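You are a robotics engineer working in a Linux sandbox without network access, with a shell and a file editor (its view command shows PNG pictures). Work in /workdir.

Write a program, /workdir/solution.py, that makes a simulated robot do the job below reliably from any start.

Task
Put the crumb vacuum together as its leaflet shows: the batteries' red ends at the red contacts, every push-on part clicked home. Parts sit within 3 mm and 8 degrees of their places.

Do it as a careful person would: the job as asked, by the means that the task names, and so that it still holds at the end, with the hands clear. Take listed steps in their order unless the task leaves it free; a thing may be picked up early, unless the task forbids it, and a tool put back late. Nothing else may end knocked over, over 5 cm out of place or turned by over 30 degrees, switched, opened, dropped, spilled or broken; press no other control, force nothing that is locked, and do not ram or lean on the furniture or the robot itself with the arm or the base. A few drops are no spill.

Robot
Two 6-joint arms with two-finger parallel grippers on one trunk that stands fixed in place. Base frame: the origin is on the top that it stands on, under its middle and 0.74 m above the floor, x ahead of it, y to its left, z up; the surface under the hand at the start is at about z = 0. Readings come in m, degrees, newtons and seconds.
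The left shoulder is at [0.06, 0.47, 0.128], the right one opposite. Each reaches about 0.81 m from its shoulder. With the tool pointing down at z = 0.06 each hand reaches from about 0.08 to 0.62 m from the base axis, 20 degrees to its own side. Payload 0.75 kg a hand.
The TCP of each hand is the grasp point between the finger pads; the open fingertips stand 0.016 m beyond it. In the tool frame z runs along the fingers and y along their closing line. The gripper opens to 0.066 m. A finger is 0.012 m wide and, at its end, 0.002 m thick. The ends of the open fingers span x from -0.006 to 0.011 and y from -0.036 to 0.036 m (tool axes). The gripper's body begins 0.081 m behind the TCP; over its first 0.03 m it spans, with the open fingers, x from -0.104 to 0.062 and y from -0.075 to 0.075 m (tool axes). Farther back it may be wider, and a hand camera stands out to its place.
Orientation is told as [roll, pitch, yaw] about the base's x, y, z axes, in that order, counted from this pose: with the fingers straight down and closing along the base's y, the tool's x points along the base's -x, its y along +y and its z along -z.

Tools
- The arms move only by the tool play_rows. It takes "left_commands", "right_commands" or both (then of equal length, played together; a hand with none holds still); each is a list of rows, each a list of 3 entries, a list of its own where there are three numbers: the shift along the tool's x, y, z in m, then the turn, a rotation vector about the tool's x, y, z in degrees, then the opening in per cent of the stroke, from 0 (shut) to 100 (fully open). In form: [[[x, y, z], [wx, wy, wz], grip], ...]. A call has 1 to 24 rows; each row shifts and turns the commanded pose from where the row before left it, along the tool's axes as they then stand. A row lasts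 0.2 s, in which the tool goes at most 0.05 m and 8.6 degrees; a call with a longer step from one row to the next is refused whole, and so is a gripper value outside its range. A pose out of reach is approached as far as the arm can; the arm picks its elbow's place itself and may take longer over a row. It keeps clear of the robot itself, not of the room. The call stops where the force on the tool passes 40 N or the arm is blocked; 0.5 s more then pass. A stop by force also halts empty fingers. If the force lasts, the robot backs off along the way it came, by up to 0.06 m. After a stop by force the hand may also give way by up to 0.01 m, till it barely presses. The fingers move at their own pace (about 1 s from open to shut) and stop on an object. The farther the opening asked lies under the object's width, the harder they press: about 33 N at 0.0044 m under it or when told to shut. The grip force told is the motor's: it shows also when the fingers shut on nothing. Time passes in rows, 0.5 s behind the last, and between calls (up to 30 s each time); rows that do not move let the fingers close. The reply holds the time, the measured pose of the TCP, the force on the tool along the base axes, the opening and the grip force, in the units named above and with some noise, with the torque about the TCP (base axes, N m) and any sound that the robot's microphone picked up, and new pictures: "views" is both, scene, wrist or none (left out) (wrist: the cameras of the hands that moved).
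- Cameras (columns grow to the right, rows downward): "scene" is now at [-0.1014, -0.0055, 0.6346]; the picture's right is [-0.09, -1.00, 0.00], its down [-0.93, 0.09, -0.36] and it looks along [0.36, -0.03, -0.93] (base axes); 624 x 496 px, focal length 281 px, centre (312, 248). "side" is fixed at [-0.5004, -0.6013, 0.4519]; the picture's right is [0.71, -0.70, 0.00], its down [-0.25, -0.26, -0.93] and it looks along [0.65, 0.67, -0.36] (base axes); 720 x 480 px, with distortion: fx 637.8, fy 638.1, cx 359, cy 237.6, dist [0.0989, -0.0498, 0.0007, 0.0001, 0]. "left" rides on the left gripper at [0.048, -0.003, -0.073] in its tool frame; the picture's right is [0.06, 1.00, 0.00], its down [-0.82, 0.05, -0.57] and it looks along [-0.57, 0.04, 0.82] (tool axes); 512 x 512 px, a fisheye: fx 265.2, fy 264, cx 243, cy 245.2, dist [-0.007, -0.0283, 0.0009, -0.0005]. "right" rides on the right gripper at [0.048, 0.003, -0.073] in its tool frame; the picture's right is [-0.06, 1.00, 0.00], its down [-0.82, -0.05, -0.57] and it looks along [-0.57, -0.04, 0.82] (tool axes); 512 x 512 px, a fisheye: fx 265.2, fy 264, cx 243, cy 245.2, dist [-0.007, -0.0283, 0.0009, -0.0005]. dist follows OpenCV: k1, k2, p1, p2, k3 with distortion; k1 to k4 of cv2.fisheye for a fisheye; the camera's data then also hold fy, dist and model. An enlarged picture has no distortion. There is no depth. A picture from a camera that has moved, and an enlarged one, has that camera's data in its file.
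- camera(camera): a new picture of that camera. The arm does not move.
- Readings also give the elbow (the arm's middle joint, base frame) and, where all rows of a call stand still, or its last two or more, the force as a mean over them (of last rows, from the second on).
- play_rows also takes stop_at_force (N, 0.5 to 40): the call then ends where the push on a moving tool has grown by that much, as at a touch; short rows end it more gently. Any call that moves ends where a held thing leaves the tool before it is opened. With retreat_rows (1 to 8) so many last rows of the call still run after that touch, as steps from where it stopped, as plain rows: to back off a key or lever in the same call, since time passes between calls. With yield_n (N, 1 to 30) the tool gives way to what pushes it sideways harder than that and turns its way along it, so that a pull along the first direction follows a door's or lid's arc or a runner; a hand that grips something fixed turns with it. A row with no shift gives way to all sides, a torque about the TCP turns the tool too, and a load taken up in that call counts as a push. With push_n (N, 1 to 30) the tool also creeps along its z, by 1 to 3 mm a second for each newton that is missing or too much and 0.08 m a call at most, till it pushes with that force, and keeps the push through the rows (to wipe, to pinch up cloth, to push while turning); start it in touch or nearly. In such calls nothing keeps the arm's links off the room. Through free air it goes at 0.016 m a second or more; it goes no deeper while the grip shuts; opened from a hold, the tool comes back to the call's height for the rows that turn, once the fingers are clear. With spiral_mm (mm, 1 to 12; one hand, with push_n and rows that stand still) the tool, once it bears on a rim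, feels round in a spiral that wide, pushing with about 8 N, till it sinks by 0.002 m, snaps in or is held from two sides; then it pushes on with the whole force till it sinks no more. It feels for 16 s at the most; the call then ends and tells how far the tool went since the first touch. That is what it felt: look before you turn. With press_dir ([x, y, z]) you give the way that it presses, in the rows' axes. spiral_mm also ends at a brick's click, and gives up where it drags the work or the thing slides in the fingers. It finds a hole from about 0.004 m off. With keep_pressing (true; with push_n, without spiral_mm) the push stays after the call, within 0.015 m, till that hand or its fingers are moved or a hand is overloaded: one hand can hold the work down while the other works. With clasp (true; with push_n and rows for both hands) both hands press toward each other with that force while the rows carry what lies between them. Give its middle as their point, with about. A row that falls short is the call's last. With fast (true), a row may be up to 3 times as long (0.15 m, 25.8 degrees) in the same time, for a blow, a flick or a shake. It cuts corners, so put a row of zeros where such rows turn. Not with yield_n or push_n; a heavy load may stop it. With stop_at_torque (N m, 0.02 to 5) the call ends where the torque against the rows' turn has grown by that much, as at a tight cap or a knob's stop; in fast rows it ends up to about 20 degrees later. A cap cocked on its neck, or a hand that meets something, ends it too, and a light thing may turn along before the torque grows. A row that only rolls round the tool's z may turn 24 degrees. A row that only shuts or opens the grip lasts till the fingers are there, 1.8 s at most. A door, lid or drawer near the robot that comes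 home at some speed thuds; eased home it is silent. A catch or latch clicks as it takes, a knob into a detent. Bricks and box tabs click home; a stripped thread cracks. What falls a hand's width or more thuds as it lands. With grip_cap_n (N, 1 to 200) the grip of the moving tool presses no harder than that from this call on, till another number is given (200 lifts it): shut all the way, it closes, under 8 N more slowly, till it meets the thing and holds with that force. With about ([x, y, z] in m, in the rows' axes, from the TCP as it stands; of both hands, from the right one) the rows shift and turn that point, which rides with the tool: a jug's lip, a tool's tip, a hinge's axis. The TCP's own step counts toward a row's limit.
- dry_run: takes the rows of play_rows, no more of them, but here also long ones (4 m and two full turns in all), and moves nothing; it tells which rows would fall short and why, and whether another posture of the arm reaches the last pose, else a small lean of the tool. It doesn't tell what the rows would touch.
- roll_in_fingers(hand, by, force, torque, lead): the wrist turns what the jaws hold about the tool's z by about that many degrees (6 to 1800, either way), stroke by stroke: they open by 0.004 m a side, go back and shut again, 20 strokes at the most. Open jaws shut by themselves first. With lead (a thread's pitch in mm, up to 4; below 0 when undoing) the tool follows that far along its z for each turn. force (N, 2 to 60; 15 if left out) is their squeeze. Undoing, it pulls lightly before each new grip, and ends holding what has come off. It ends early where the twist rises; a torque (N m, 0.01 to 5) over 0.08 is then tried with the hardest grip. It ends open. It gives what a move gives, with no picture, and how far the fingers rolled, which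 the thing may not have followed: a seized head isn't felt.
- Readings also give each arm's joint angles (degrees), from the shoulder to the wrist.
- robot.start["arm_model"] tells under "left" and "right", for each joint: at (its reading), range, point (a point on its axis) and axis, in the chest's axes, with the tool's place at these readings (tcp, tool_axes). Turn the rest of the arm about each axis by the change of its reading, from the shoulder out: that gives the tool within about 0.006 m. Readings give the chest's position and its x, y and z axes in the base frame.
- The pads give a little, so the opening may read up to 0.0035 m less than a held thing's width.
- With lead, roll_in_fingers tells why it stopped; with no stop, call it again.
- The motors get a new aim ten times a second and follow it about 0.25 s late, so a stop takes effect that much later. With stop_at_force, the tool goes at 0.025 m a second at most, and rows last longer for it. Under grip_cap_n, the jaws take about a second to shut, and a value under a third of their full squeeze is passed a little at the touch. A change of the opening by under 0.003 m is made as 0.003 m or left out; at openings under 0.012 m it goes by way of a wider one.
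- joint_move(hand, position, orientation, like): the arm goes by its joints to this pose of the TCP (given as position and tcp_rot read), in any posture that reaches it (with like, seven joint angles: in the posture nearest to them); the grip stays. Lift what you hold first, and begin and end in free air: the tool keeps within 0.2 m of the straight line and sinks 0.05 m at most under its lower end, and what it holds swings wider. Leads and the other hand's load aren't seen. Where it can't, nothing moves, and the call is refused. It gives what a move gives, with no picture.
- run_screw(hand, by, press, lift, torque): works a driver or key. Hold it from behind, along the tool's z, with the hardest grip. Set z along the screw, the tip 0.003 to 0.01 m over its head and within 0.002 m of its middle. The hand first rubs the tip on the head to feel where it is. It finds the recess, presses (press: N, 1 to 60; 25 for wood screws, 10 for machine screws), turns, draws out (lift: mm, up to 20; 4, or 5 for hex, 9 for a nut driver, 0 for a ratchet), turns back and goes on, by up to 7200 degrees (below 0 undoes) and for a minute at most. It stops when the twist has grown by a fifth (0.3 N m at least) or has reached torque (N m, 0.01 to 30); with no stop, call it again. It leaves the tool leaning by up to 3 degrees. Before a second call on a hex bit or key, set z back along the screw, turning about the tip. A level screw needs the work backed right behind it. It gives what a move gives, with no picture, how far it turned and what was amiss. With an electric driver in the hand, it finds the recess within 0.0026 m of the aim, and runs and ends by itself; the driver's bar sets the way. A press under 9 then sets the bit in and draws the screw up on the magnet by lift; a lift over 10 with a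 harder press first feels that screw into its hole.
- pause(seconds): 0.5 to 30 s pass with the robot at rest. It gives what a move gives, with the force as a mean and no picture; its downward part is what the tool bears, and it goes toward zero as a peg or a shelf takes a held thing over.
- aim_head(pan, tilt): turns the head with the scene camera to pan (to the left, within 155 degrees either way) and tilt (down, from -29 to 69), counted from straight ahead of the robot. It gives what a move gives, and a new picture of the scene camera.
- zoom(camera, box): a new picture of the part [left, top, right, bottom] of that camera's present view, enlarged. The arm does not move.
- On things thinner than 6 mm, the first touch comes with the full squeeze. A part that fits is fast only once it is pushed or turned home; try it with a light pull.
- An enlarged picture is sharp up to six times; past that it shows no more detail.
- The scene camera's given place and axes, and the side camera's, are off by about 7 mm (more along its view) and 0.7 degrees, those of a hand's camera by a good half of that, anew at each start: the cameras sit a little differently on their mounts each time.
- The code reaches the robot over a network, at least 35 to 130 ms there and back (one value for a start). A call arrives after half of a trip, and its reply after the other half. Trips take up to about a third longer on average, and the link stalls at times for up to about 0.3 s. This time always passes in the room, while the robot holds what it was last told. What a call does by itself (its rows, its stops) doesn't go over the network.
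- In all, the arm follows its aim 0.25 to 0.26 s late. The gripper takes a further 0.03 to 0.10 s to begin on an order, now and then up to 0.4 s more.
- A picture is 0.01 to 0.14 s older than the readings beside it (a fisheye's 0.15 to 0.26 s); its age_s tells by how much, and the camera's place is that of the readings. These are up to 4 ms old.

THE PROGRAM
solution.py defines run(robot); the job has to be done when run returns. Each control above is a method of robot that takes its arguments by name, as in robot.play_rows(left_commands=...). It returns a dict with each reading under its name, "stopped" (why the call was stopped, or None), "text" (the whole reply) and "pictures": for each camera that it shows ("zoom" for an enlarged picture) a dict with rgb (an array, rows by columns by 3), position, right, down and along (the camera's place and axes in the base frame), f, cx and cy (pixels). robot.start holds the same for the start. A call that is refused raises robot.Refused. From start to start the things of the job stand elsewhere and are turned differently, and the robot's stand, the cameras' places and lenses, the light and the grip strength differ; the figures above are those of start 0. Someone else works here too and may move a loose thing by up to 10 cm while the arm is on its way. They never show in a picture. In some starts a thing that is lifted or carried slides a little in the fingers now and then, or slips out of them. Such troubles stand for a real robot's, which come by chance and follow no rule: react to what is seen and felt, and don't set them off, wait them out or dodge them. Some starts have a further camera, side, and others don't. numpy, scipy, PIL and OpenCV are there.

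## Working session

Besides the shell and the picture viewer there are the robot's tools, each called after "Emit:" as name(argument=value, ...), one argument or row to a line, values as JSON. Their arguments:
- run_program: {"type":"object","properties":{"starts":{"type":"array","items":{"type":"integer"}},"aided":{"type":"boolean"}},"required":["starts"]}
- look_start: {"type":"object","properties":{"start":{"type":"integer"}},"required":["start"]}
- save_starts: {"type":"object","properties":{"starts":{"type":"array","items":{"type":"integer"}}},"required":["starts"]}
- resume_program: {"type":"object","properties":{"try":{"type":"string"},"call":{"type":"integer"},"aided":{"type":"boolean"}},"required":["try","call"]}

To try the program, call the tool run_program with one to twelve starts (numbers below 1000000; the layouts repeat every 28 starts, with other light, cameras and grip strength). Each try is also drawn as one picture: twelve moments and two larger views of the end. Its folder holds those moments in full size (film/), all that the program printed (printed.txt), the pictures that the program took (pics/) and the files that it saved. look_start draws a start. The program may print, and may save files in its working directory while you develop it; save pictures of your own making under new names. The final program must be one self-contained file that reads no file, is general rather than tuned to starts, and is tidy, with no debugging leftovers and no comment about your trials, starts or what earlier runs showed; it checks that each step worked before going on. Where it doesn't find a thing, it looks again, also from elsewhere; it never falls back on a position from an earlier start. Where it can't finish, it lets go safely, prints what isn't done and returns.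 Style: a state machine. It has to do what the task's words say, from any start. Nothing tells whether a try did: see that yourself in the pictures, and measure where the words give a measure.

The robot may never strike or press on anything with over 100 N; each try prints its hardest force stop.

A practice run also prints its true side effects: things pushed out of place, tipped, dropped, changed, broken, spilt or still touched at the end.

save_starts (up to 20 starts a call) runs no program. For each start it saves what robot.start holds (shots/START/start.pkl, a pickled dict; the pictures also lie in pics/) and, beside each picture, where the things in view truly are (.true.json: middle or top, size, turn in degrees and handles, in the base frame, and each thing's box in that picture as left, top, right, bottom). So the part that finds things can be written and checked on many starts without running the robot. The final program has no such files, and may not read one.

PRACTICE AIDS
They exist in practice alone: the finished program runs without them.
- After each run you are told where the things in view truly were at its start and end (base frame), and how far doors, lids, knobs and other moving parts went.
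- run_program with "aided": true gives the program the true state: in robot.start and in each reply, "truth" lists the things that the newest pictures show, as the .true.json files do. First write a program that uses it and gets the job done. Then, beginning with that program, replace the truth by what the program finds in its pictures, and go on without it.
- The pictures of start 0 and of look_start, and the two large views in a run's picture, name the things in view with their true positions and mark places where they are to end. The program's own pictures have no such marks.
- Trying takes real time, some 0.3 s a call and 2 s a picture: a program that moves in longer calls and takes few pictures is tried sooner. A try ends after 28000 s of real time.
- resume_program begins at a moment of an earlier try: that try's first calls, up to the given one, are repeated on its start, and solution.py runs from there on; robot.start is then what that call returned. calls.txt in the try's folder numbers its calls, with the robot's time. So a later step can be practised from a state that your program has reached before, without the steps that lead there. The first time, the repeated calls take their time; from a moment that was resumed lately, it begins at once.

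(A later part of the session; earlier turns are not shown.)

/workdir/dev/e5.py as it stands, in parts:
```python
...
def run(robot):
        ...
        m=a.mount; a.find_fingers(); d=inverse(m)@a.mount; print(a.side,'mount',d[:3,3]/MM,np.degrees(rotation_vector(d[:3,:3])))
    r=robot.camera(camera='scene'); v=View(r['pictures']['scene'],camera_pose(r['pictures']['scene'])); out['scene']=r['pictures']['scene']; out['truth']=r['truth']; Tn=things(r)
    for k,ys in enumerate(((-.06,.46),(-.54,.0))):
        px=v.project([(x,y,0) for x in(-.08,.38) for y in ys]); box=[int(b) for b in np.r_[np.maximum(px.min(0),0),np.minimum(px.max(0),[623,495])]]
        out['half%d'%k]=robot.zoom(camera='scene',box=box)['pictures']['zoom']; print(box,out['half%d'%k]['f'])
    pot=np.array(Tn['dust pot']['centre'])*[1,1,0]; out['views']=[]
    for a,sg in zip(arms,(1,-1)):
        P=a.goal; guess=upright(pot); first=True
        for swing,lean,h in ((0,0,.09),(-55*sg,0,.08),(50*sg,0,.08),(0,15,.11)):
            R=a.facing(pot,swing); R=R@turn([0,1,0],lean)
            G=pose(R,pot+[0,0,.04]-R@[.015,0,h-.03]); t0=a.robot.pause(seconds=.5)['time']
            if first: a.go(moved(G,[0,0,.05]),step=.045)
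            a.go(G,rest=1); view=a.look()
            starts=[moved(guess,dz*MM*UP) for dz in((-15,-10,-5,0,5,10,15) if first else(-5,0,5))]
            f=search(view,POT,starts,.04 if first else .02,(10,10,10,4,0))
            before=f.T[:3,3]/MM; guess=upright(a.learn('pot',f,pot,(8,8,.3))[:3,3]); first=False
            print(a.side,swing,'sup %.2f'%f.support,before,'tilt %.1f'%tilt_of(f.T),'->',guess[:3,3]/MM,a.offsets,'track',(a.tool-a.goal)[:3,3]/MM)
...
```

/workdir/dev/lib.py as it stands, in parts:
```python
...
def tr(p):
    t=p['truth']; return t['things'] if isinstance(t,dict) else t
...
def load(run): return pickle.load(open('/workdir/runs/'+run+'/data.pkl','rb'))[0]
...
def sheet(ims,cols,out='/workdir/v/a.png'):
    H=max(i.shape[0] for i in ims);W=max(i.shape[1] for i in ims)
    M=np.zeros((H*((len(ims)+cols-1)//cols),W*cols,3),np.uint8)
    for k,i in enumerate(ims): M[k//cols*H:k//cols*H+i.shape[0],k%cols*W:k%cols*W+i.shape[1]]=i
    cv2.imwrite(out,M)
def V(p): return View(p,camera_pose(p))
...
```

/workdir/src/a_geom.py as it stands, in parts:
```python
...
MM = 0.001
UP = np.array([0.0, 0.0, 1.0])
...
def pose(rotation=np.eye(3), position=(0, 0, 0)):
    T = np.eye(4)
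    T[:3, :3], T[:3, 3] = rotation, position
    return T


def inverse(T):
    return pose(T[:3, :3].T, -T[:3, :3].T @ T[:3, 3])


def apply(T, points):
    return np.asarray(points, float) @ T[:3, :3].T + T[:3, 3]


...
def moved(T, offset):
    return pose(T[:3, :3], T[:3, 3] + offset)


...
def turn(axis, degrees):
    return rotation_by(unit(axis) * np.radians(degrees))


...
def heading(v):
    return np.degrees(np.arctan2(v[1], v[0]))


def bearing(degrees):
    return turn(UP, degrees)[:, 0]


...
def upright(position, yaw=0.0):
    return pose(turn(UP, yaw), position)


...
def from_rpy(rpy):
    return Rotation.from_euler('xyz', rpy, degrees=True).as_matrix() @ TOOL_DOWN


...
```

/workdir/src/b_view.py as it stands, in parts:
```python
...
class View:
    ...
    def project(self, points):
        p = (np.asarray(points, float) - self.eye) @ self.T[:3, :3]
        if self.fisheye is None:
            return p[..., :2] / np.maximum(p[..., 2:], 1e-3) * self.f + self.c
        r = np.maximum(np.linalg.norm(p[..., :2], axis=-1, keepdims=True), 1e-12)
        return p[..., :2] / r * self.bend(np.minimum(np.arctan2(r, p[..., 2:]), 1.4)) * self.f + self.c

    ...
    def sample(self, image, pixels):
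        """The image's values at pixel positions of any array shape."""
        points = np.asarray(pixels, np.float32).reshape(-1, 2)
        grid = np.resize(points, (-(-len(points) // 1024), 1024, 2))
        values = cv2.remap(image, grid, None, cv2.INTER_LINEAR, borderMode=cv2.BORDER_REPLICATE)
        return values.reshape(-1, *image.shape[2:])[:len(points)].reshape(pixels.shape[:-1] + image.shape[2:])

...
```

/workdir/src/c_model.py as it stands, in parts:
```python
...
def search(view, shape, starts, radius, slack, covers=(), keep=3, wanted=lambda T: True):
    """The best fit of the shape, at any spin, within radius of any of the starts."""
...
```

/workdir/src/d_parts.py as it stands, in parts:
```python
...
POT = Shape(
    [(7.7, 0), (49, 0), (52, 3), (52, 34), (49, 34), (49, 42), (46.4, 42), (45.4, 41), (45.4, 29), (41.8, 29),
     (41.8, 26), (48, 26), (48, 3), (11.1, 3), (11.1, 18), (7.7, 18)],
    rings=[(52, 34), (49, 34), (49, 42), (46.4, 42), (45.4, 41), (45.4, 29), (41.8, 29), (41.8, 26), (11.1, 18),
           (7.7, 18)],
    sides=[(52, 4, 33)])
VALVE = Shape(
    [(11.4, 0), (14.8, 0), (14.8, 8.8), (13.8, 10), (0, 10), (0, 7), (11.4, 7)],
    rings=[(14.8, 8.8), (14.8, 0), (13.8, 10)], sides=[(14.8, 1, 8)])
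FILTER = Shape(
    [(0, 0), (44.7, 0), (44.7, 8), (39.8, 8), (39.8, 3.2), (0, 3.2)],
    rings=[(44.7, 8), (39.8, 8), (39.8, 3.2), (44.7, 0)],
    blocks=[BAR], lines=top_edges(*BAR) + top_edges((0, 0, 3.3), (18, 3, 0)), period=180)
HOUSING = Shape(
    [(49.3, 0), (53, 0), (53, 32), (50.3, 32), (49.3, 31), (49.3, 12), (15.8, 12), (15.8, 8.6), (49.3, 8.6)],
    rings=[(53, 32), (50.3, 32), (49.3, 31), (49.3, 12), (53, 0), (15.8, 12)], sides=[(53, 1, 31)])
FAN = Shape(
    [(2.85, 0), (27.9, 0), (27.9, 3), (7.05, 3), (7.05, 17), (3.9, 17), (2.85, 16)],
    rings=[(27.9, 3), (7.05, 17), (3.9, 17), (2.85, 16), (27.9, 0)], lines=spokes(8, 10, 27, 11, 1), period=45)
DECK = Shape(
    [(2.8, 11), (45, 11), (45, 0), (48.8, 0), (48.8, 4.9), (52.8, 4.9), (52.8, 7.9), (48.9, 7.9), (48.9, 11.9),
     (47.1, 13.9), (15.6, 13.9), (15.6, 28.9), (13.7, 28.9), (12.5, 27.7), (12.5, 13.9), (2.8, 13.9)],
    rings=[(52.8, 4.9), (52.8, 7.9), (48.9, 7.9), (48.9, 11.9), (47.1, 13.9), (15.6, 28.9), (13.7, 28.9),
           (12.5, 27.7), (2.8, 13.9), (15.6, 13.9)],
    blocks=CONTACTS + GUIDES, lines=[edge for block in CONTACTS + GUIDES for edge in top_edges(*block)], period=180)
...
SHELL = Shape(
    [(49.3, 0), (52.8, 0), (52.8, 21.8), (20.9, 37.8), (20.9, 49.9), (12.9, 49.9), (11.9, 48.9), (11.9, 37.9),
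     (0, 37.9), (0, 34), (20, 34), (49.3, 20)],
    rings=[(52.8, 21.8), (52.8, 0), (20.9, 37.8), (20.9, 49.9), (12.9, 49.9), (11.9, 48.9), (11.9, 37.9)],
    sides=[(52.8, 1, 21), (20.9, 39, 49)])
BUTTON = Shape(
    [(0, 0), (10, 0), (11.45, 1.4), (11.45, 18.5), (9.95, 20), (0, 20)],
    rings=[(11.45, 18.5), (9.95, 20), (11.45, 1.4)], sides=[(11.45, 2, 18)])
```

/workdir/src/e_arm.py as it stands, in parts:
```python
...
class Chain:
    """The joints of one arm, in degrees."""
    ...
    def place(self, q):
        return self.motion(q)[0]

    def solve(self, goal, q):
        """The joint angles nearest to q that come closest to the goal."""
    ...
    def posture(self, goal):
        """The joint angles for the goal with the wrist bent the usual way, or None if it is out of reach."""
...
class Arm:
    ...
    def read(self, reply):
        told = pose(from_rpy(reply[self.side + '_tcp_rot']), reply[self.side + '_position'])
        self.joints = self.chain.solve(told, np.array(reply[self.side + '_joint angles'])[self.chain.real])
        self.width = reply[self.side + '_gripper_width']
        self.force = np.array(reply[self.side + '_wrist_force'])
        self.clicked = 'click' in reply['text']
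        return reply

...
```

View /workdir/start0/pics/000_scene.png

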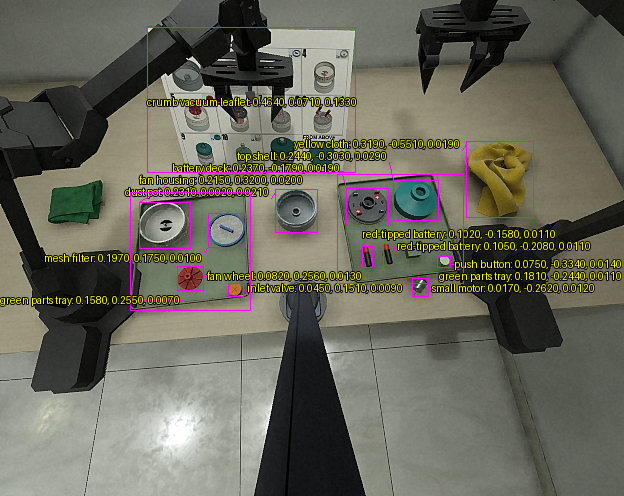

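```bash
cd /workdir; cat show.py; cat grid.py; ls runs shots | head -80; python3 - <<'E'
import pickle,json
s=pickle.load(open('shots/0/start.pkl','rb'))
print(s.keys())
import numpy as np
for k,v in s['arm_model']['right'].items(): print(k,v)
import glob
t=json.load(open(sorted(glob.glob('shots/0/pics/*scene*.true.json'))[0]))
t=t['things'] if isinstance(t,dict) else t
for x in t: print(x)
E
```

```text
import sys,pickle,cv2,numpy as np,re
# show.py run regex cols size
P,_=pickle.load(open(sys.argv[1]+'/data.pkl','rb'))
cols=int(sys.argv[3]); S=int(sys.argv[4])
ims=[]
for i,p in enumerate(P):
    if re.search(sys.argv[2],'%d:%s'%(i,p['tag'])):
        im=p['rgb'][...,::-1]; s=S/max(im.shape[:2]); im=cv2.resize(im,None,fx=s,fy=s,interpolation=cv2.INTER_AREA if s<1 else cv2.INTER_CUBIC)
        im=(255*(im/255.)**0.8).astype(np.uint8)
        cv2.putText(im,'%d %s'%(i,p['tag']),(4,14),0,0.45,(0,255,255),1); ims.append(im)
H=max(i.shape[0] for i in ims);W=max(i.shape[1] for i in ims)
rows=(len(ims)+cols-1)//cols
M=np.zeros((H*rows,W*cols,3),np.uint8)
for k,i in enumerate(ims): M[k//cols*H:k//cols*H+i.shape[0],k%cols*W:k%cols*W+i.shape[1]]=i
cv2.imwrite('v/a.png',M)
import sys,cv2,numpy as np
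# grid.py out cols scale files...
out,cols,sc=sys.argv[1],int(sys.argv[2]),float(sys.argv[3])
ims=[]
for f in sys.argv[4:]:
    im=cv2.imread(f); im=cv2.resize(im,None,fx=sc,fy=sc,interpolation=cv2.INTER_AREA if sc<1 else cv2.INTER_CUBIC)
    cv2.putText(im,f.split('/')[-1][:-4],(4,14),0,0.45,(0,255,255),1); ims.append(im)
H=max(i.shape[0] for i in ims);W=max(i.shape[1] for i in ims)
rows=(len(ims)+cols-1)//cols
M=np.zeros((H*rows,W*cols,3),np.uint8)
for k,i in enumerate(ims): M[k//cols*H:k//cols*H+i.shape[0],k%cols*W:k%cols*W+i.shape[1]]=i
cv2.imwrite(out,M)
runs:
003_start0
005_start0
006_start0
006_start13
007_start0
007_start1
007_start2
008_start0
009_start1
009_start11
010_start1

shots:
0
1
10
1000
1001
11
12
13
14
15
16
17
18
19
2
20
21
22
23
24
25
26
27
28
29
3
30
31
4
5
5000
56
57
6
7
77777
8
9
dict_keys(['stopped', 'text', 'time', 'left_position', 'left_tcp_rot', 'left_wrist_force', 'left_moment', 'left_gripper_width', 'left_gripper_force', 'left_joint angles', 'left_elbow', 'right_position', 'right_tcp_rot', 'right_wrist_force', 'right_moment', 'right_gripper_width', 'right_gripper_force', 'right_joint angles', 'right_elbow', 'chest position', 'chest axes', 'head pan, tilt', 'pictures', 'arm_model'])
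at [37.61, -4.67, 0.0, 84.31, 0.01, 101.58, 37.41]
range [[-175.0, 175.0], [-104.0, 70.0], [0.0, 0.0], [2.0, 178.0], [-175.0, 175.0], [-105.0, 126.0], [-175.0, 175.0]]
point [[0.06, -0.47, -0.048], [0.06, -0.47, 0.0], [0.06, -0.47, 0.0], [0.0877, -0.4487, 0.3039], [0.2435, -0.3286, 0.3398], [0.3215, -0.2686, 0.3578], [0.3197, -0.2699, 0.2531]]
axis [[0.0, 0.0, 1.0], [-0.6103, 0.7922, 0.0], [0.0, 0.0, 0.0], [-0.6103, 0.7922, 0.0], [0.7793, 0.6003, 0.1798], [-0.6103, 0.7922, 0.0002], [-0.017, -0.0129, -0.9998]]
slides [False, False, False, False, False, False, False]
tcp [0.3181, -0.2712, 0.1581]
tool_axes [[-0.9999, -0.0026, 0.0163], [-0.0028, 0.9999, -0.0129], [-0.0162, -0.0129, -0.9998]]
{'name': 'dust pot', 'centre': [0.231, 0.002, 0.021], 'size': [0.104, 0.104, 0.042], 'yaw': 79.0, 'tilt': 0, 'foot_top_z': [0.0, 0.042], 'box': [275, 189, 317, 232]}
{'name': 'mesh filter', 'centre': [0.197, 0.175, 0.01], 'size': [0.089, 0.089, 0.012], 'yaw': 61.0, 'tilt': 0, 'foot_top_z': [0.004, 0.017], 'box': [208, 213, 245, 247]}
{'name': 'fan wheel', 'centre': [0.082, 0.256, 0.013], 'size': [0.056, 0.056, 0.017], 'yaw': 76.0, 'tilt': 0, 'foot_top_z': [0.004, 0.021], 'box': [177, 266, 203, 290]}
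{'name': 'small motor', 'centre': [0.017, -0.262, 0.012], 'size': [0.024, 0.024, 0.044], 'yaw': 48.0, 'tilt': 90, 'foot_top_z': [-0.003, 0.027], 'box': [412, 278, 428, 296]}
{'name': 'red-tipped battery', 'centre': [0.102, -0.158, 0.011], 'size': [0.014, 0.014, 0.05], 'yaw': -87.0, 'tilt': 90, 'foot_top_z': [0.003, 0.019], 'box': [362, 246, 372, 267]}
{'name': 'red-tipped battery', 'centre': [0.105, -0.208, 0.011], 'size': [0.014, 0.014, 0.05], 'yaw': -87.0, 'tilt': 90, 'foot_top_z': [0.003, 0.019], 'box': [383, 243, 393, 265]}
{'name': 'inlet valve', 'centre': [0.045, 0.151, 0.009], 'size': [0.03, 0.03, 0.01], 'yaw': 132.0, 'tilt': 0, 'foot_top_z': [0.004, 0.014], 'box': [228, 283, 243, 296]}
{'name': 'fan housing', 'centre': [0.215, 0.32, 0.02], 'size': [0.106, 0.106, 0.032], 'yaw': -87.0, 'tilt': 0, 'foot_top_z': [0.004, 0.036], 'box': [139, 202, 190, 248]}
{'name': 'battery deck', 'centre': [0.237, -0.179, 0.019], 'size': [0.106, 0.106, 0.029], 'yaw': -87.0, 'tilt': 0, 'foot_top_z': [0.004, 0.033], 'box': [346, 188, 388, 225]}
{'name': 'top shell', 'centre': [0.244, -0.303, 0.029], 'size': [0.106, 0.106, 0.05], 'yaw': -87.0, 'tilt': 0, 'foot_top_z': [0.004, 0.054], 'box': [393, 180, 438, 220]}
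{'name': 'push button', 'centre': [0.075, -0.334, 0.014], 'size': [0.023, 0.023, 0.02], 'yaw': -117.0, 'tilt': 0, 'foot_top_z': [0.004, 0.024], 'box': [437, 256, 450, 267]}
{'name': 'crumb vacuum leaflet', 'centre': [0.464, 0.071, 0.133], 'size': [0.42, 0.193, 0.265], 'yaw': -95.0, 'tilt': 0, 'foot_top_z': [0.0, 0.265], 'box': [147, 27, 355, 172]}
{'name': 'green parts tray', 'centre': [0.181, -0.244, 0.011], 'size': [0.26, 0.27, 0.022], 'yaw': -87.0, 'tilt': 0, 'foot_top_z': [0.0, 0.022], 'box': [337, 174, 463, 283]}
{'name': 'green parts tray', 'centre': [0.158, 0.255, 0.007], 'size': [0.26, 0.27, 0.014], 'yaw': -87.0, 'tilt': 0, 'foot_top_z': [0.0, 0.014], 'box': [130, 192, 250, 310]}
{'name': 'yellow cloth', 'centre': [0.319, -0.551, 0.019], 'corners': [[0.192, -0.551, 0.016], [0.378, -0.655, 0.007], [0.413, -0.554, 0.001], [0.205, -0.461, 0.001]], 'top_z': 0.071, 'own_corners': [[0.415, -0.625, 0.001], [0.371, -0.531, 0.001], [0.205, -0.461, 0.001], [0.344, -0.548, 0.047]], 'lies_open': 0.27, 'box': [466, 141, 533, 217]}
```

```bash
cd /workdir; cat runs/010_start1/printed.txt | tail -20; cat > dev/t12.py <<'E'
exec(open('/workdir/dev/lib.py').read())
s=pickle.load(open('shots/1/start.pkl','rb'))
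for side in ('left','right'):
    c=Chain(s,side)
    pot=np.array([.191,-.01,0])
    for lean in (-40,-30,-15,0,10,15,20,30):
        R=from_rpy([0,0,heading(pot-c.shoulder)])@turn([0,1,0],lean)
        G=pose(R,pot+[0,0,.04]-R@[.015,0,.08])
        q=c.posture(G)
        q0=c.posture(pose(from_rpy([0,0,heading(pot-c.shoulder)]),G[:3,3]))
        print(side,lean,q,c.solve(G,q0), np.abs(c.place(c.solve(G,q0))-G).max())
E
python3 dev/t12.py
```

```text
right mount [ 0.98 -1.25 -5.53] [-0.09  0.09 -0.34]
[133, 193, 338, 350] 712.7
[313, 198, 533, 360] 664.1
left 0 sup 0.72 [195.43  -8.11  -1.21] tilt 0.9 -> [191.53 -10.89  -0.  ] [ 0.08 -0.11 -0.06  0.74 -0.2  -0.  ] track [ 0.54  0.78 -6.61]
left -55 sup 0.73 [191.11 -11.5    0.15] tilt 0.1 -> [191.12 -11.13   0.06] [ 0.01 -0.13 -0.02  0.84 -0.22  0.87] track [-0.24  0.52 -8.82]
left 50 sup 0.73 [190.77  -9.66   0.25] tilt 0.2 -> [190.95 -10.23   0.16] [-0.   -0.09 -0.08  0.79 -0.2   2.8 ] track [-0.26 -0.92 -4.98]
Traceback (most recent call last):
  File "solution.py", line 803, in run
    a.go(G,rest=1); view=a.look()
    ~~~~^^^^^^^^^^
  File "solution.py", line 677, in go
    self.follow(self.course(goals, step), rest)
                ~~~~~~~~~~~^^^^^^^^^^^^^
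  File "solution.py", line 618, in course
    raise Setback(f'the {self.side} hand cannot reach a pose')
<run_path>.Setback: the left hand cannot reach a pose
left -40 [ 74.7367   3.1318 119.2013  -0.0062  17.7129  -0.0397] [ 74.7367   3.1319 119.2017  -0.0062  17.7125  -0.0397] 1.949895669289825e-06
left -30 [ 74.7361   7.7163 107.4631  -0.0044  34.8667  -0.0419] [ 74.7361   7.7163 107.463   -0.0046  34.8667  -0.0417] 2.15139656090102e-09
left -15 [74.7353 18.2873 87.2217 -0.0043 59.5371 -0.0425] [74.7353 18.2873 87.2217 -0.0043 59.5371 -0.0425] 1.2624851834092121e-08
left 0 [74.7347 33.1437 62.0336 -0.0044 84.8688 -0.0426] [74.7347 33.1437 62.0336 -0.0044 84.8688 -0.0426] 9.488984684807855e-08
left 10 [ 74.7344  47.7993  36.9837  -0.0047 105.2631  -0.0425] [ 74.7344  47.799   36.9842  -0.0047 105.2628  -0.0425] 1.0546491536894687e-06
left 15 None [ 74.7342  71.836   -8.9873  -0.0054 132.1972  -0.0421] 0.013482233832025493
left 20 None [ 74.7341  55.6297  26.473   -0.0046 117.9433  -0.0424] 0.027991552457036523
left 30 None [ 74.7339  60.9554  21.568   -0.0045 127.4779  -0.0423] 0.05954011474400549
right -40 [ 74.0854  -0.109  123.3005   0.0306  16.8636  -0.0897] [ 74.0854  -0.109  123.3007   0.0306  16.8634  -0.0896] 1.153906870804411e-06
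right -30 [ 74.0871   4.4177 111.862    0.01    33.7753  -0.068 ] [ 74.0871   4.4178 111.862    0.0098  33.7753  -0.0677] 1.3239354959559968e-09
right -15 [74.0891 14.7411 92.5107  0.0017 57.8033 -0.0586] [74.0891 14.7411 92.5107  0.0017 57.8033 -0.0586] 5.2142591390469395e-09
right 0 [74.0906 28.7221 69.4877 -0.0012 81.8452 -0.055 ] [74.0906 28.7221 69.4877 -0.0012 81.8452 -0.055 ] 7.874297073759418e-09
right 10 [74.0914 40.9659 49.5541 -0.0022 99.5351 -0.0538] [74.0914 40.9671 49.5517 -0.0022 99.5363 -0.0538] 2.6880414026597688e-08
right 15 [ 74.0918  49.3801  35.2462  -0.0026 110.4288  -0.0534] [ 74.0918  49.3771  35.2521  -0.0026 110.4258  -0.0534] 7.439809542875153e-06
right 20 None [ 74.0921  73.0546  -9.7254  -0.0026 136.7257  -0.0531] 0.014997476076077432
right 30 None [ 74.0926  54.9446  32.9222  -0.0039 122.1853  -0.0527] 0.049569119125320665
```

```bash
cd /workdir; sed -i 's/(0,15,.11)/(0,-20,.11)/' dev/e5.py; cat src/[a-e]_*.py dev/e5.py > solution.py
```

```text
(no output)
```

Emit:
run_program(
  starts=[1],
  aided=true,
)

```text
start 1: the program ran to its end; ended at 137 s after 111 calls; force stops 0; side effects: none; picture: runs/011_start1/film.png
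truly, at the start (base frame, m): dust pot middle [0.191, -0.01, 0.021], turned 162.0 degrees; mesh filter middle [0.223, 0.183, 0.01], turned -92.0 degrees; fan wheel middle [0.071, 0.31, 0.013], turned -70.0 degrees; small motor middle [0.077, -0.274, 0.016], turned -128.0 degrees; red-tipped battery middle [0.111, -0.14, 0.011], turned -94.0 degrees; red-tipped battery middle [0.108, -0.19, 0.011], turned -94.0 degrees; inlet valve middle [0.093, 0.185, 0.009], turned -92.0 degrees; fan housing middle [0.246, 0.317, 0.02], turned -106.0 degrees; battery deck middle [0.244, -0.176, 0.019], turned -94.0 degrees; top shell middle [0.236, -0.3, 0.029], turned -94.0 degrees; push button middle [-0.001, -0.24, 0.01], turned 156.0 degrees; crumb vacuum leaflet middle [0.483, 0.022, 0.133], turned -101.0 degrees; green parts tray middle [0.18, -0.234, 0.011], turned -94.0 degrees; green parts tray middle [0.165, 0.248, 0.007], turned -92.0 degrees; yellow cloth middle [0.319, -0.551, 0.019], its own corners [[0.415, -0.625, 0.001], [0.371, -0.531, 0.001], [0.205, -0.461, 0.001], [0.344, -0.548, 0.047]], 27% lying open
truly, at the end (base frame, m): dust pot middle [0.191, -0.01, 0.021], turned 162.0 degrees; mesh filter middle [0.223, 0.183, 0.01], turned -92.0 degrees; fan wheel middle [0.071, 0.31, 0.013], turned -70.0 degrees; small motor middle [0.077, -0.274, 0.016], turned -128.0 degrees; red-tipped battery middle [0.111, -0.14, 0.011], turned -94.0 degrees; red-tipped battery middle [0.108, -0.19, 0.011], turned -94.0 degrees; inlet valve middle [0.093, 0.185, 0.009], turned -92.0 degrees; fan housing middle [0.246, 0.317, 0.02], turned -106.0 degrees; battery deck middle [0.244, -0.176, 0.019], turned -94.0 degrees; top shell middle [0.236, -0.3, 0.029], turned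 -94.0 degrees; push button middle [-0.001, -0.24, 0.01], turned 156.0 degrees; yellow cloth middle [0.319, -0.551, 0.019], its own corners [[0.415, -0.625, 0.001], [0.371, -0.531, 0.001], [0.205, -0.461, 0.001], [0.344, -0.548, 0.047]], 27% lying open; green duster middle [0.298, 0.554, 0.013], its own corners [[0.252, 0.494, 0.006], [0.265, 0.502, 0.013], [0.239, 0.519, 0.007], [0.295, 0.487, 0.013]], 29% lying open; green parts tray middle [0.18, -0.234, 0.011], turned -94.0 degrees; green parts tray middle [0.165, 0.248, 0.007], turned -92.0 degrees
left mount [1.94 4.88 0.29] [-0.4   0.32  0.05]
right mount [ 1.   -1.23 -5.53] [-0.08  0.08 -0.34]
[133, 193, 338, 350] 712.7
[313, 198, 533, 360] 664.1
left 0 sup 0.72 [195.42  -8.03  -1.13] tilt 0.8 -> [191.55 -10.78  -0.  ] [ 0.1  -0.11 -0.06  0.7  -0.2   0.  ] track [ 0.35  0.78 -6.47]
left -55 sup 0.75 [191.06 -11.42  -0.  ] tilt 0.1 -> [191.12 -11.11  -0.01] [ 0.02 -0.13 -0.02  0.8  -0.23  0.98] track [-0.31  0.34 -8.79]
left 50 sup 0.75 [190.89  -9.77   0.18] tilt 0.1 -> [191.02 -10.31   0.12] [-0.   -0.09 -0.08  0.79 -0.22  2.67] track [-0.79 -0.7  -5.56]
left 0 sup 0.68 [191.45 -10.07  -0.23] tilt 0.4 -> [191.45 -11.09  -0.01] [-0.01  0.04 -0.31  0.8  -0.15  3.41] track [ 1.42  0.87 -6.04]
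arrive [-0.36 -0.38  0.8 ] down [-0.33  0.18  0.78] up [-1.44  0.29 -1.71] [-1.6   0.05 -2.59] t 10.7 [-0.02 -1.14 -0.47  0.16 -0.07 -0.22]
arrive [ 0.25 -0.6   0.48] down [ 0.28 -1.73  1.27] up [ 0.08  0.07 -1.23] [-0.39  0.02 -2.  ] t 6.8 [ 0.04 -1.01 -0.7   0.05  0.06 -0.05]
arrive [-0.43 -0.4  -0.23] down [ 0.11 -1.33  1.36] up [-0.72 -0.92 -0.45] [-1.29  0.43 -0.52] t 3.4 [ 0.04 -1.01 -0.7   0.05  0.06 -0.05]
right 0 sup 0.57 [187.04 -14.56   0.28] tilt 2.1 -> [192.44 -12.54   0.01] [ 0.61  0.07 -0.08 -1.92 -0.58  0.08] track [-1.44 -2.32 -5.36]
right 55 sup 0.57 [193.73 -13.59   0.33] tilt 0.4 -> [193.09 -13.21   0.14] [ 0.67  0.11 -0.12 -1.82 -0.48 -1.83] track [-0.71 -2.83 -7.19]
right -50 sup 0.60 [191.92  -9.88   0.6 ] tilt 1.0 -> [192.55 -10.09   0.39] [ 0.79  0.12 -0.11 -2.1  -0.57 -3.64] track [-0.28  1.06 -1.84]
right 0 sup 0.56 [193.24 -12.7    0.02] tilt 0.4 -> [193.03 -12.24   0.1 ] [ 0.75  0.19 -0.23 -2.02 -0.52 -2.92] track [-0.45 -2.15 -4.61]
arrive [ 0.24  0.54 -0.58] down [-0.24  1.46  0.6 ] up [-0.57  1.03 -0.53] [-0.76 -0.39 -1.52] t 7.1 [ 0.11 -0.85 -0.86  0.04  0.29  0.15]
arrive [0.15 0.41 0.9 ] down [-0.14  0.43  0.69] up [-0.17  0.4  -0.35] [-0.54 -0.13 -1.23] t 3.3 [ 0.11 -0.85 -0.86  0.04  0.29  0.15]
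arrive [-0.35  0.33 -0.14] down [-0.74  0.05 -0.06] up [-1.09  0.13 -1.07] [-1.53 -1.01 -1.25] t 6.8 [ 0.11 -0.79 -0.65  0.02  0.26  0.19]
```

```bash
cd /workdir; cat > dev/t13.py <<'E'
exec(open('/workdir/dev/lib.py').read())
d=pickle.load(open('runs/011_start1/data.pkl','rb'))
ims=[]
for rgb,h in d['views']:
    im=(255*(rgb[...,::-1]/255.)**.7).astype(np.uint8).copy()
    cs,_=cv2.findContours(h.copy(),cv2.RETR_LIST,cv2.CHAIN_APPROX_NONE); cv2.drawContours(im,cs,-1,(0,255,255),1); ims.append(im)
sheet(ims,3)
sheet([d['half0']['rgb'][...,::-1],d['half1']['rgb'][...,::-1]],2,'v/b.png'); print(d['half0']['rgb'].shape)
E
python3 dev/t13.py
```

```text
(496, 624, 3)
```

View /workdir/v/a.png

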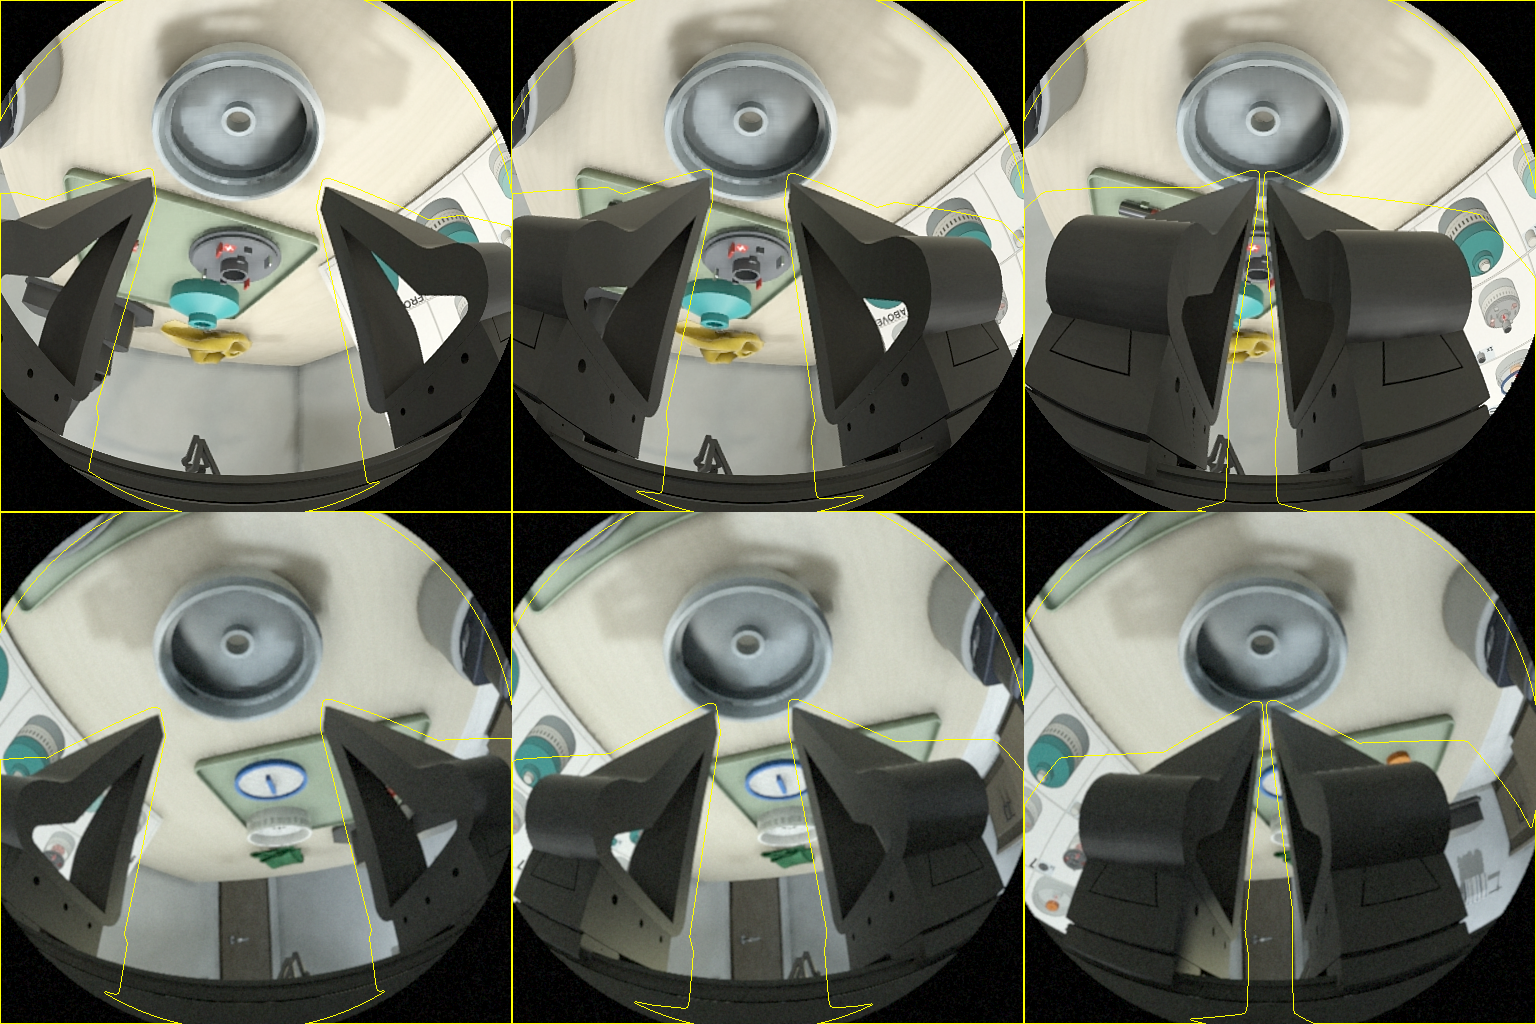

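View /workdir/v/b.png

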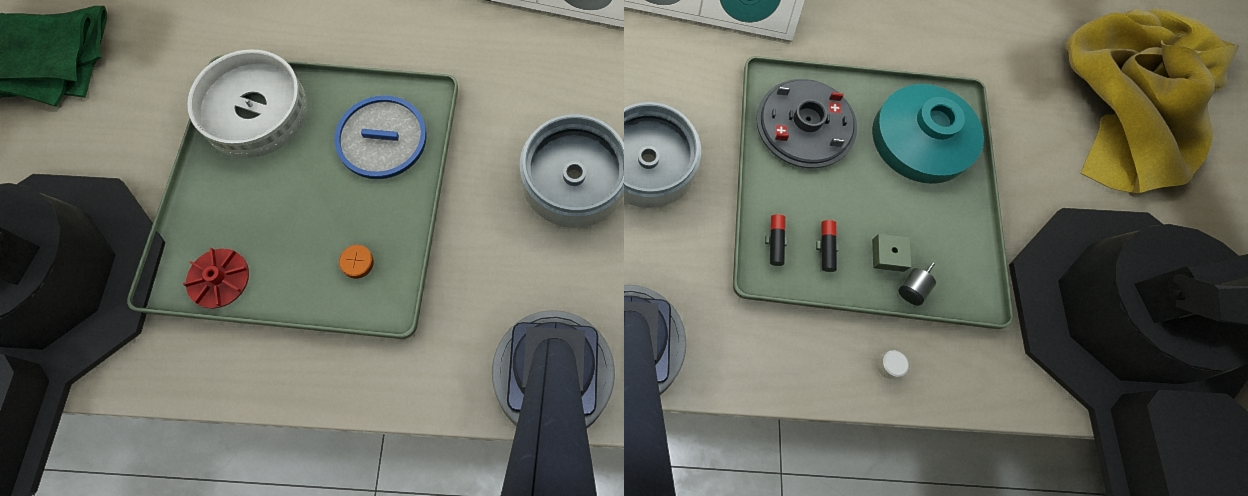

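```bash
cd /workdir; cat > dev/t14.py <<'E'
exec(open('/workdir/dev/lib.py').read())
import json
d=pickle.load(open('runs/011_start1/data.pkl','rb'))
# relative places in the right tray
for s in range(0,28,3):
    t=json.load(open(sorted(glob.glob('shots/%d/pics/*scene*.true.json'%s))[0])); t=t['things'] if isinstance(t,dict) else t
    tr_=[x for x in t if x['name']=='green parts tray' and x['centre'][1]<0]
    if not tr_: continue
    T=upright(np.array(tr_[0]['centre'])*[1,1,0],tr_[0]['yaw']+90)
    print(s,[(x['name'][:7],np.round(apply(inverse(T),x['centre'])[:2]/MM).tolist()) for x in t if x['name'] in('red-tipped battery','battery deck','top shell')])
v=V(d['half1']); T=upright([.18,-.234,0],-4)
t=tr(d)
shell=search(v,SHELL,[upright([.236,-.3,.004])],.03,(10,10,.1,.1,0)); deck=search(v,DECK,[upright([.244,-.176,.004])],.03,(10,10,.1,.1,0))
print(shell.T[:3,3],shell.support,deck.T[:3,3],deck.support)
off=((shell.T+deck.T)[:3,3]/2-[.24,-.238,.004])*[1,1,0]
T=moved(T,off)
for z,name in((.014,'a'),(.022,'b')):
    g=np.stack(np.meshgrid(np.arange(145,-145,-.4),np.arange(145,-145,-.4),indexing='ij'),-1)*MM
    P=apply(T,np.concatenate([g,np.full(g.shape[:2]+(1,),z)],-1))
    im=cv2.remap(v.rgb[...,::-1].copy(),v.project(P).astype(np.float32),None,cv2.INTER_CUBIC)
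    im=(255*(im/255.)**.7).astype(np.uint8)
    for k in range(-140,141,20):
        p=int((145-k)/.4); cv2.line(im,(p,0),(p,8),(0,0,255)); cv2.line(im,(0,p),(8,p),(0,0,255)); cv2.putText(im,str(k),(p-8,20),0,.35,(0,0,0)); cv2.putText(im,str(k),(10,p+3),0,.35,(0,0,0))
    globals()[name]=im
sheet([a,b],2)
E
python3 dev/t14.py
```

```text
0 [('red-tip', [-74.0, 90.0]), ('red-tip', [-74.0, 40.0]), ('battery', [59.0, 62.0]), ('top she', [60.0, -62.0])]
3 [('red-tip', [-75.0, 89.0]), ('red-tip', [-74.0, 39.0]), ('battery', [59.0, 62.0]), ('top she', [60.0, -62.0])]
6 [('red-tip', [-74.0, 89.0]), ('red-tip', [-74.0, 39.0]), ('battery', [60.0, 62.0]), ('top she', [60.0, -62.0])]
9 [('red-tip', [-74.0, 89.0]), ('red-tip', [-74.0, 39.0]), ('battery', [60.0, 62.0]), ('top she', [60.0, -62.0])]
12 [('red-tip', [-74.0, 90.0]), ('red-tip', [-74.0, 40.0]), ('battery', [60.0, 62.0]), ('top she', [61.0, -62.0])]
15 [('red-tip', [-73.0, 89.0]), ('red-tip', [-74.0, 39.0]), ('battery', [60.0, 61.0]), ('top she', [60.0, -62.0])]
18 [('red-tip', [-74.0, 89.0]), ('red-tip', [-74.0, 39.0]), ('battery', [60.0, 62.0]), ('top she', [60.0, -62.0])]
21 [('red-tip', [-74.0, 90.0]), ('red-tip', [-75.0, 39.0]), ('battery', [60.0, 61.0]), ('top she', [59.0, -63.0])]
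24 [('red-tip', [-74.0, 90.0]), ('red-tip', [-74.0, 40.0]), ('battery', [61.0, 62.0]), ('top she', [60.0, -63.0])]
27 [('red-tip', [-74.0, 89.0]), ('red-tip', [-74.0, 38.0]), ('battery', [60.0, 62.0]), ('top she', [61.0, -62.0])]
[ 0.239  -0.3021  0.004 ] 0.8536727757187 [ 0.2478 -0.1775  0.004 ] 0.696353627875518
```

View /workdir/v/a.png

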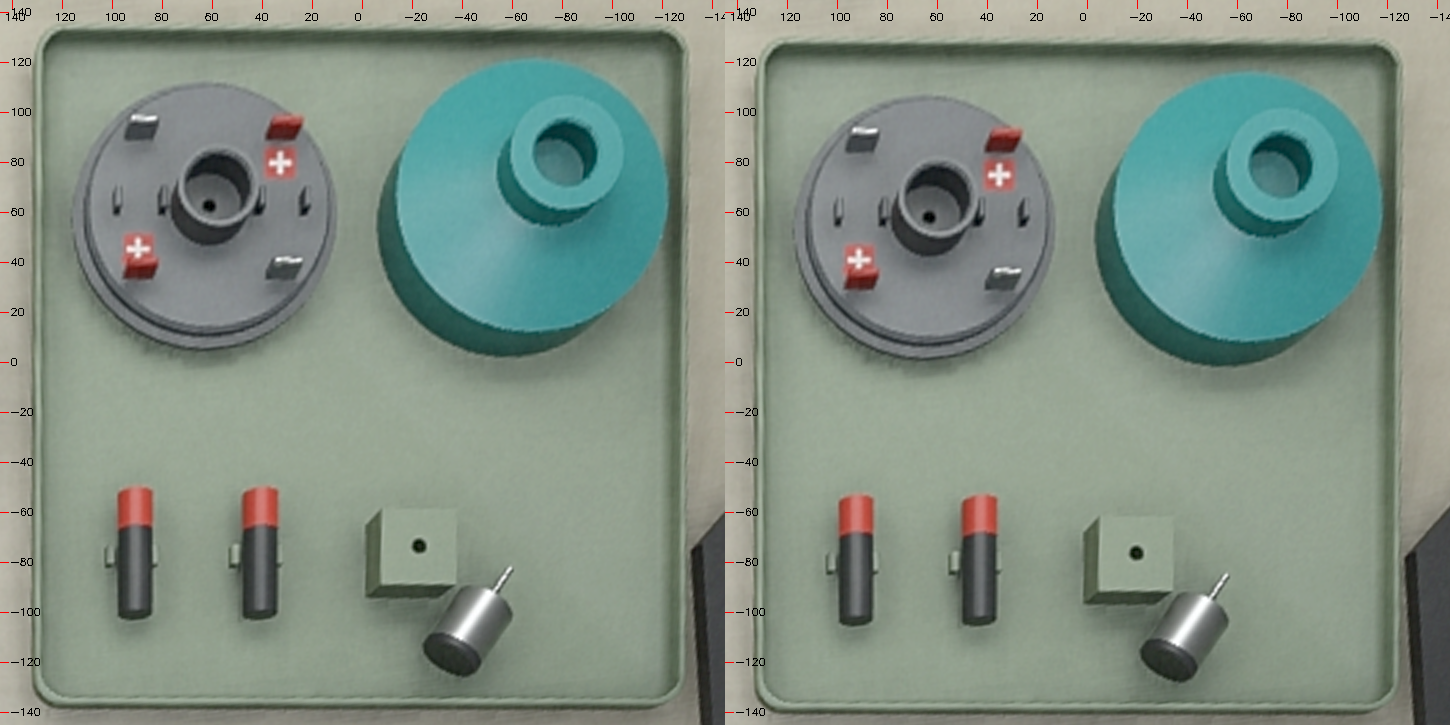

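```bash
cd /workdir; cat > dev/t15.py <<'E'
exec(open('/workdir/dev/lib.py').read())
import json,collections
def ring(r,z): return [bearing(a)*r*MM+z*MM*UP for a in range(0,360,30)]
spec={'dust pot':(POT,ring(20,3)),'inlet valve':(VALVE,ring(7,10)),'mesh filter':(FILTER,ring(42.3,8)),'fan housing':(HOUSING,ring(28,12)),'fan wheel':(FAN,ring(17,5)),
 'battery deck':(DECK,ring(42,14)),'top shell':(SHELL,ring(36,30)),'push button':(BUTTON,ring(4,20))}
S=collections.defaultdict(list)
for s in sorted(os.listdir('shots'),key=int):
    st=pickle.load(open('shots/%s/start.pkl'%s,'rb')); v=V(st['pictures']['scene'])
    t=json.load(open(sorted(glob.glob('shots/%s/pics/*scene*.true.json'%s))[0])); t=t['things'] if isinstance(t,dict) else t
    g=np.stack(np.meshgrid(np.arange(-.02,.34,.01),np.arange(-.12,.12,.01),[0]),-1).reshape(-1,3)
    tab=np.median(v.sample(v.tone,v.project(g)),0)
    S['table'].append([tab.mean(),tab[0]-tab[1],tab[2]-tab[1]])
    for x in t:
        if x['name'] in spec and x['tilt']<5:
            sh,pts=spec[x['name']]
            f=search(v,sh.turned,[upright([*x['centre'][:2],x['foot_top_z'][0]])],.025,(10,10,.1,.1,0))
            if f.support<.45: continue
            c=np.median(v.sample(v.tone,v.project(apply(f.T,pts))),0)-tab
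            S[x['name']].append([c.mean(),c[0]-c[1],c[2]-c[1]])
for k,a in S.items():
    a=np.array(a); print('%-14s'%k,len(a),np.round(np.percentile(a,[0,10,50,90,100],axis=0).T,2).tolist())
E
python3 dev/t15.py
```

```text
table          38 [[4.96, 4.97, 5.06, 5.17, 5.21], [-0.04, -0.01, 0.03, 0.06, 0.09], [-0.2, -0.15, -0.11, -0.08, -0.06]]
dust pot       38 [[-0.22, -0.16, -0.03, 0.11, 0.13], [-0.09, -0.09, -0.07, -0.05, -0.04], [0.07, 0.08, 0.11, 0.13, 0.14]]
mesh filter    38 [[-0.39, -0.34, -0.28, -0.21, -0.15], [-0.21, -0.19, -0.17, -0.15, -0.13], [0.23, 0.24, 0.28, 0.32, 0.34]]
fan wheel      38 [[-0.73, -0.71, -0.63, -0.58, -0.56], [0.67, 0.69, 0.72, 0.77, 0.8], [0.02, 0.04, 0.06, 0.07, 0.08]]
inlet valve    38 [[-0.31, -0.29, -0.27, -0.24, -0.2], [0.42, 0.44, 0.46, 0.47, 0.48], [-0.55, -0.54, -0.52, -0.5, -0.5]]
fan housing    38 [[0.03, 0.1, 0.23, 0.28, 0.31], [-0.05, -0.04, -0.03, -0.02, -0.01], [0.04, 0.05, 0.08, 0.09, 0.1]]
battery deck   38 [[-0.46, -0.36, -0.31, -0.28, -0.27], [-0.07, -0.05, -0.03, -0.0, 0.02], [0.08, 0.09, 0.11, 0.13, 0.13]]
top shell      38 [[-0.52, -0.45, -0.39, -0.33, -0.26], [-0.83, -0.81, -0.77, -0.73, -0.68], [0.05, 0.08, 0.09, 0.11, 0.12]]
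push button    38 [[0.2, 0.22, 0.27, 0.31, 0.35], [-0.04, -0.04, -0.03, -0.03, -0.03], [0.06, 0.07, 0.08, 0.09, 0.09]]
```

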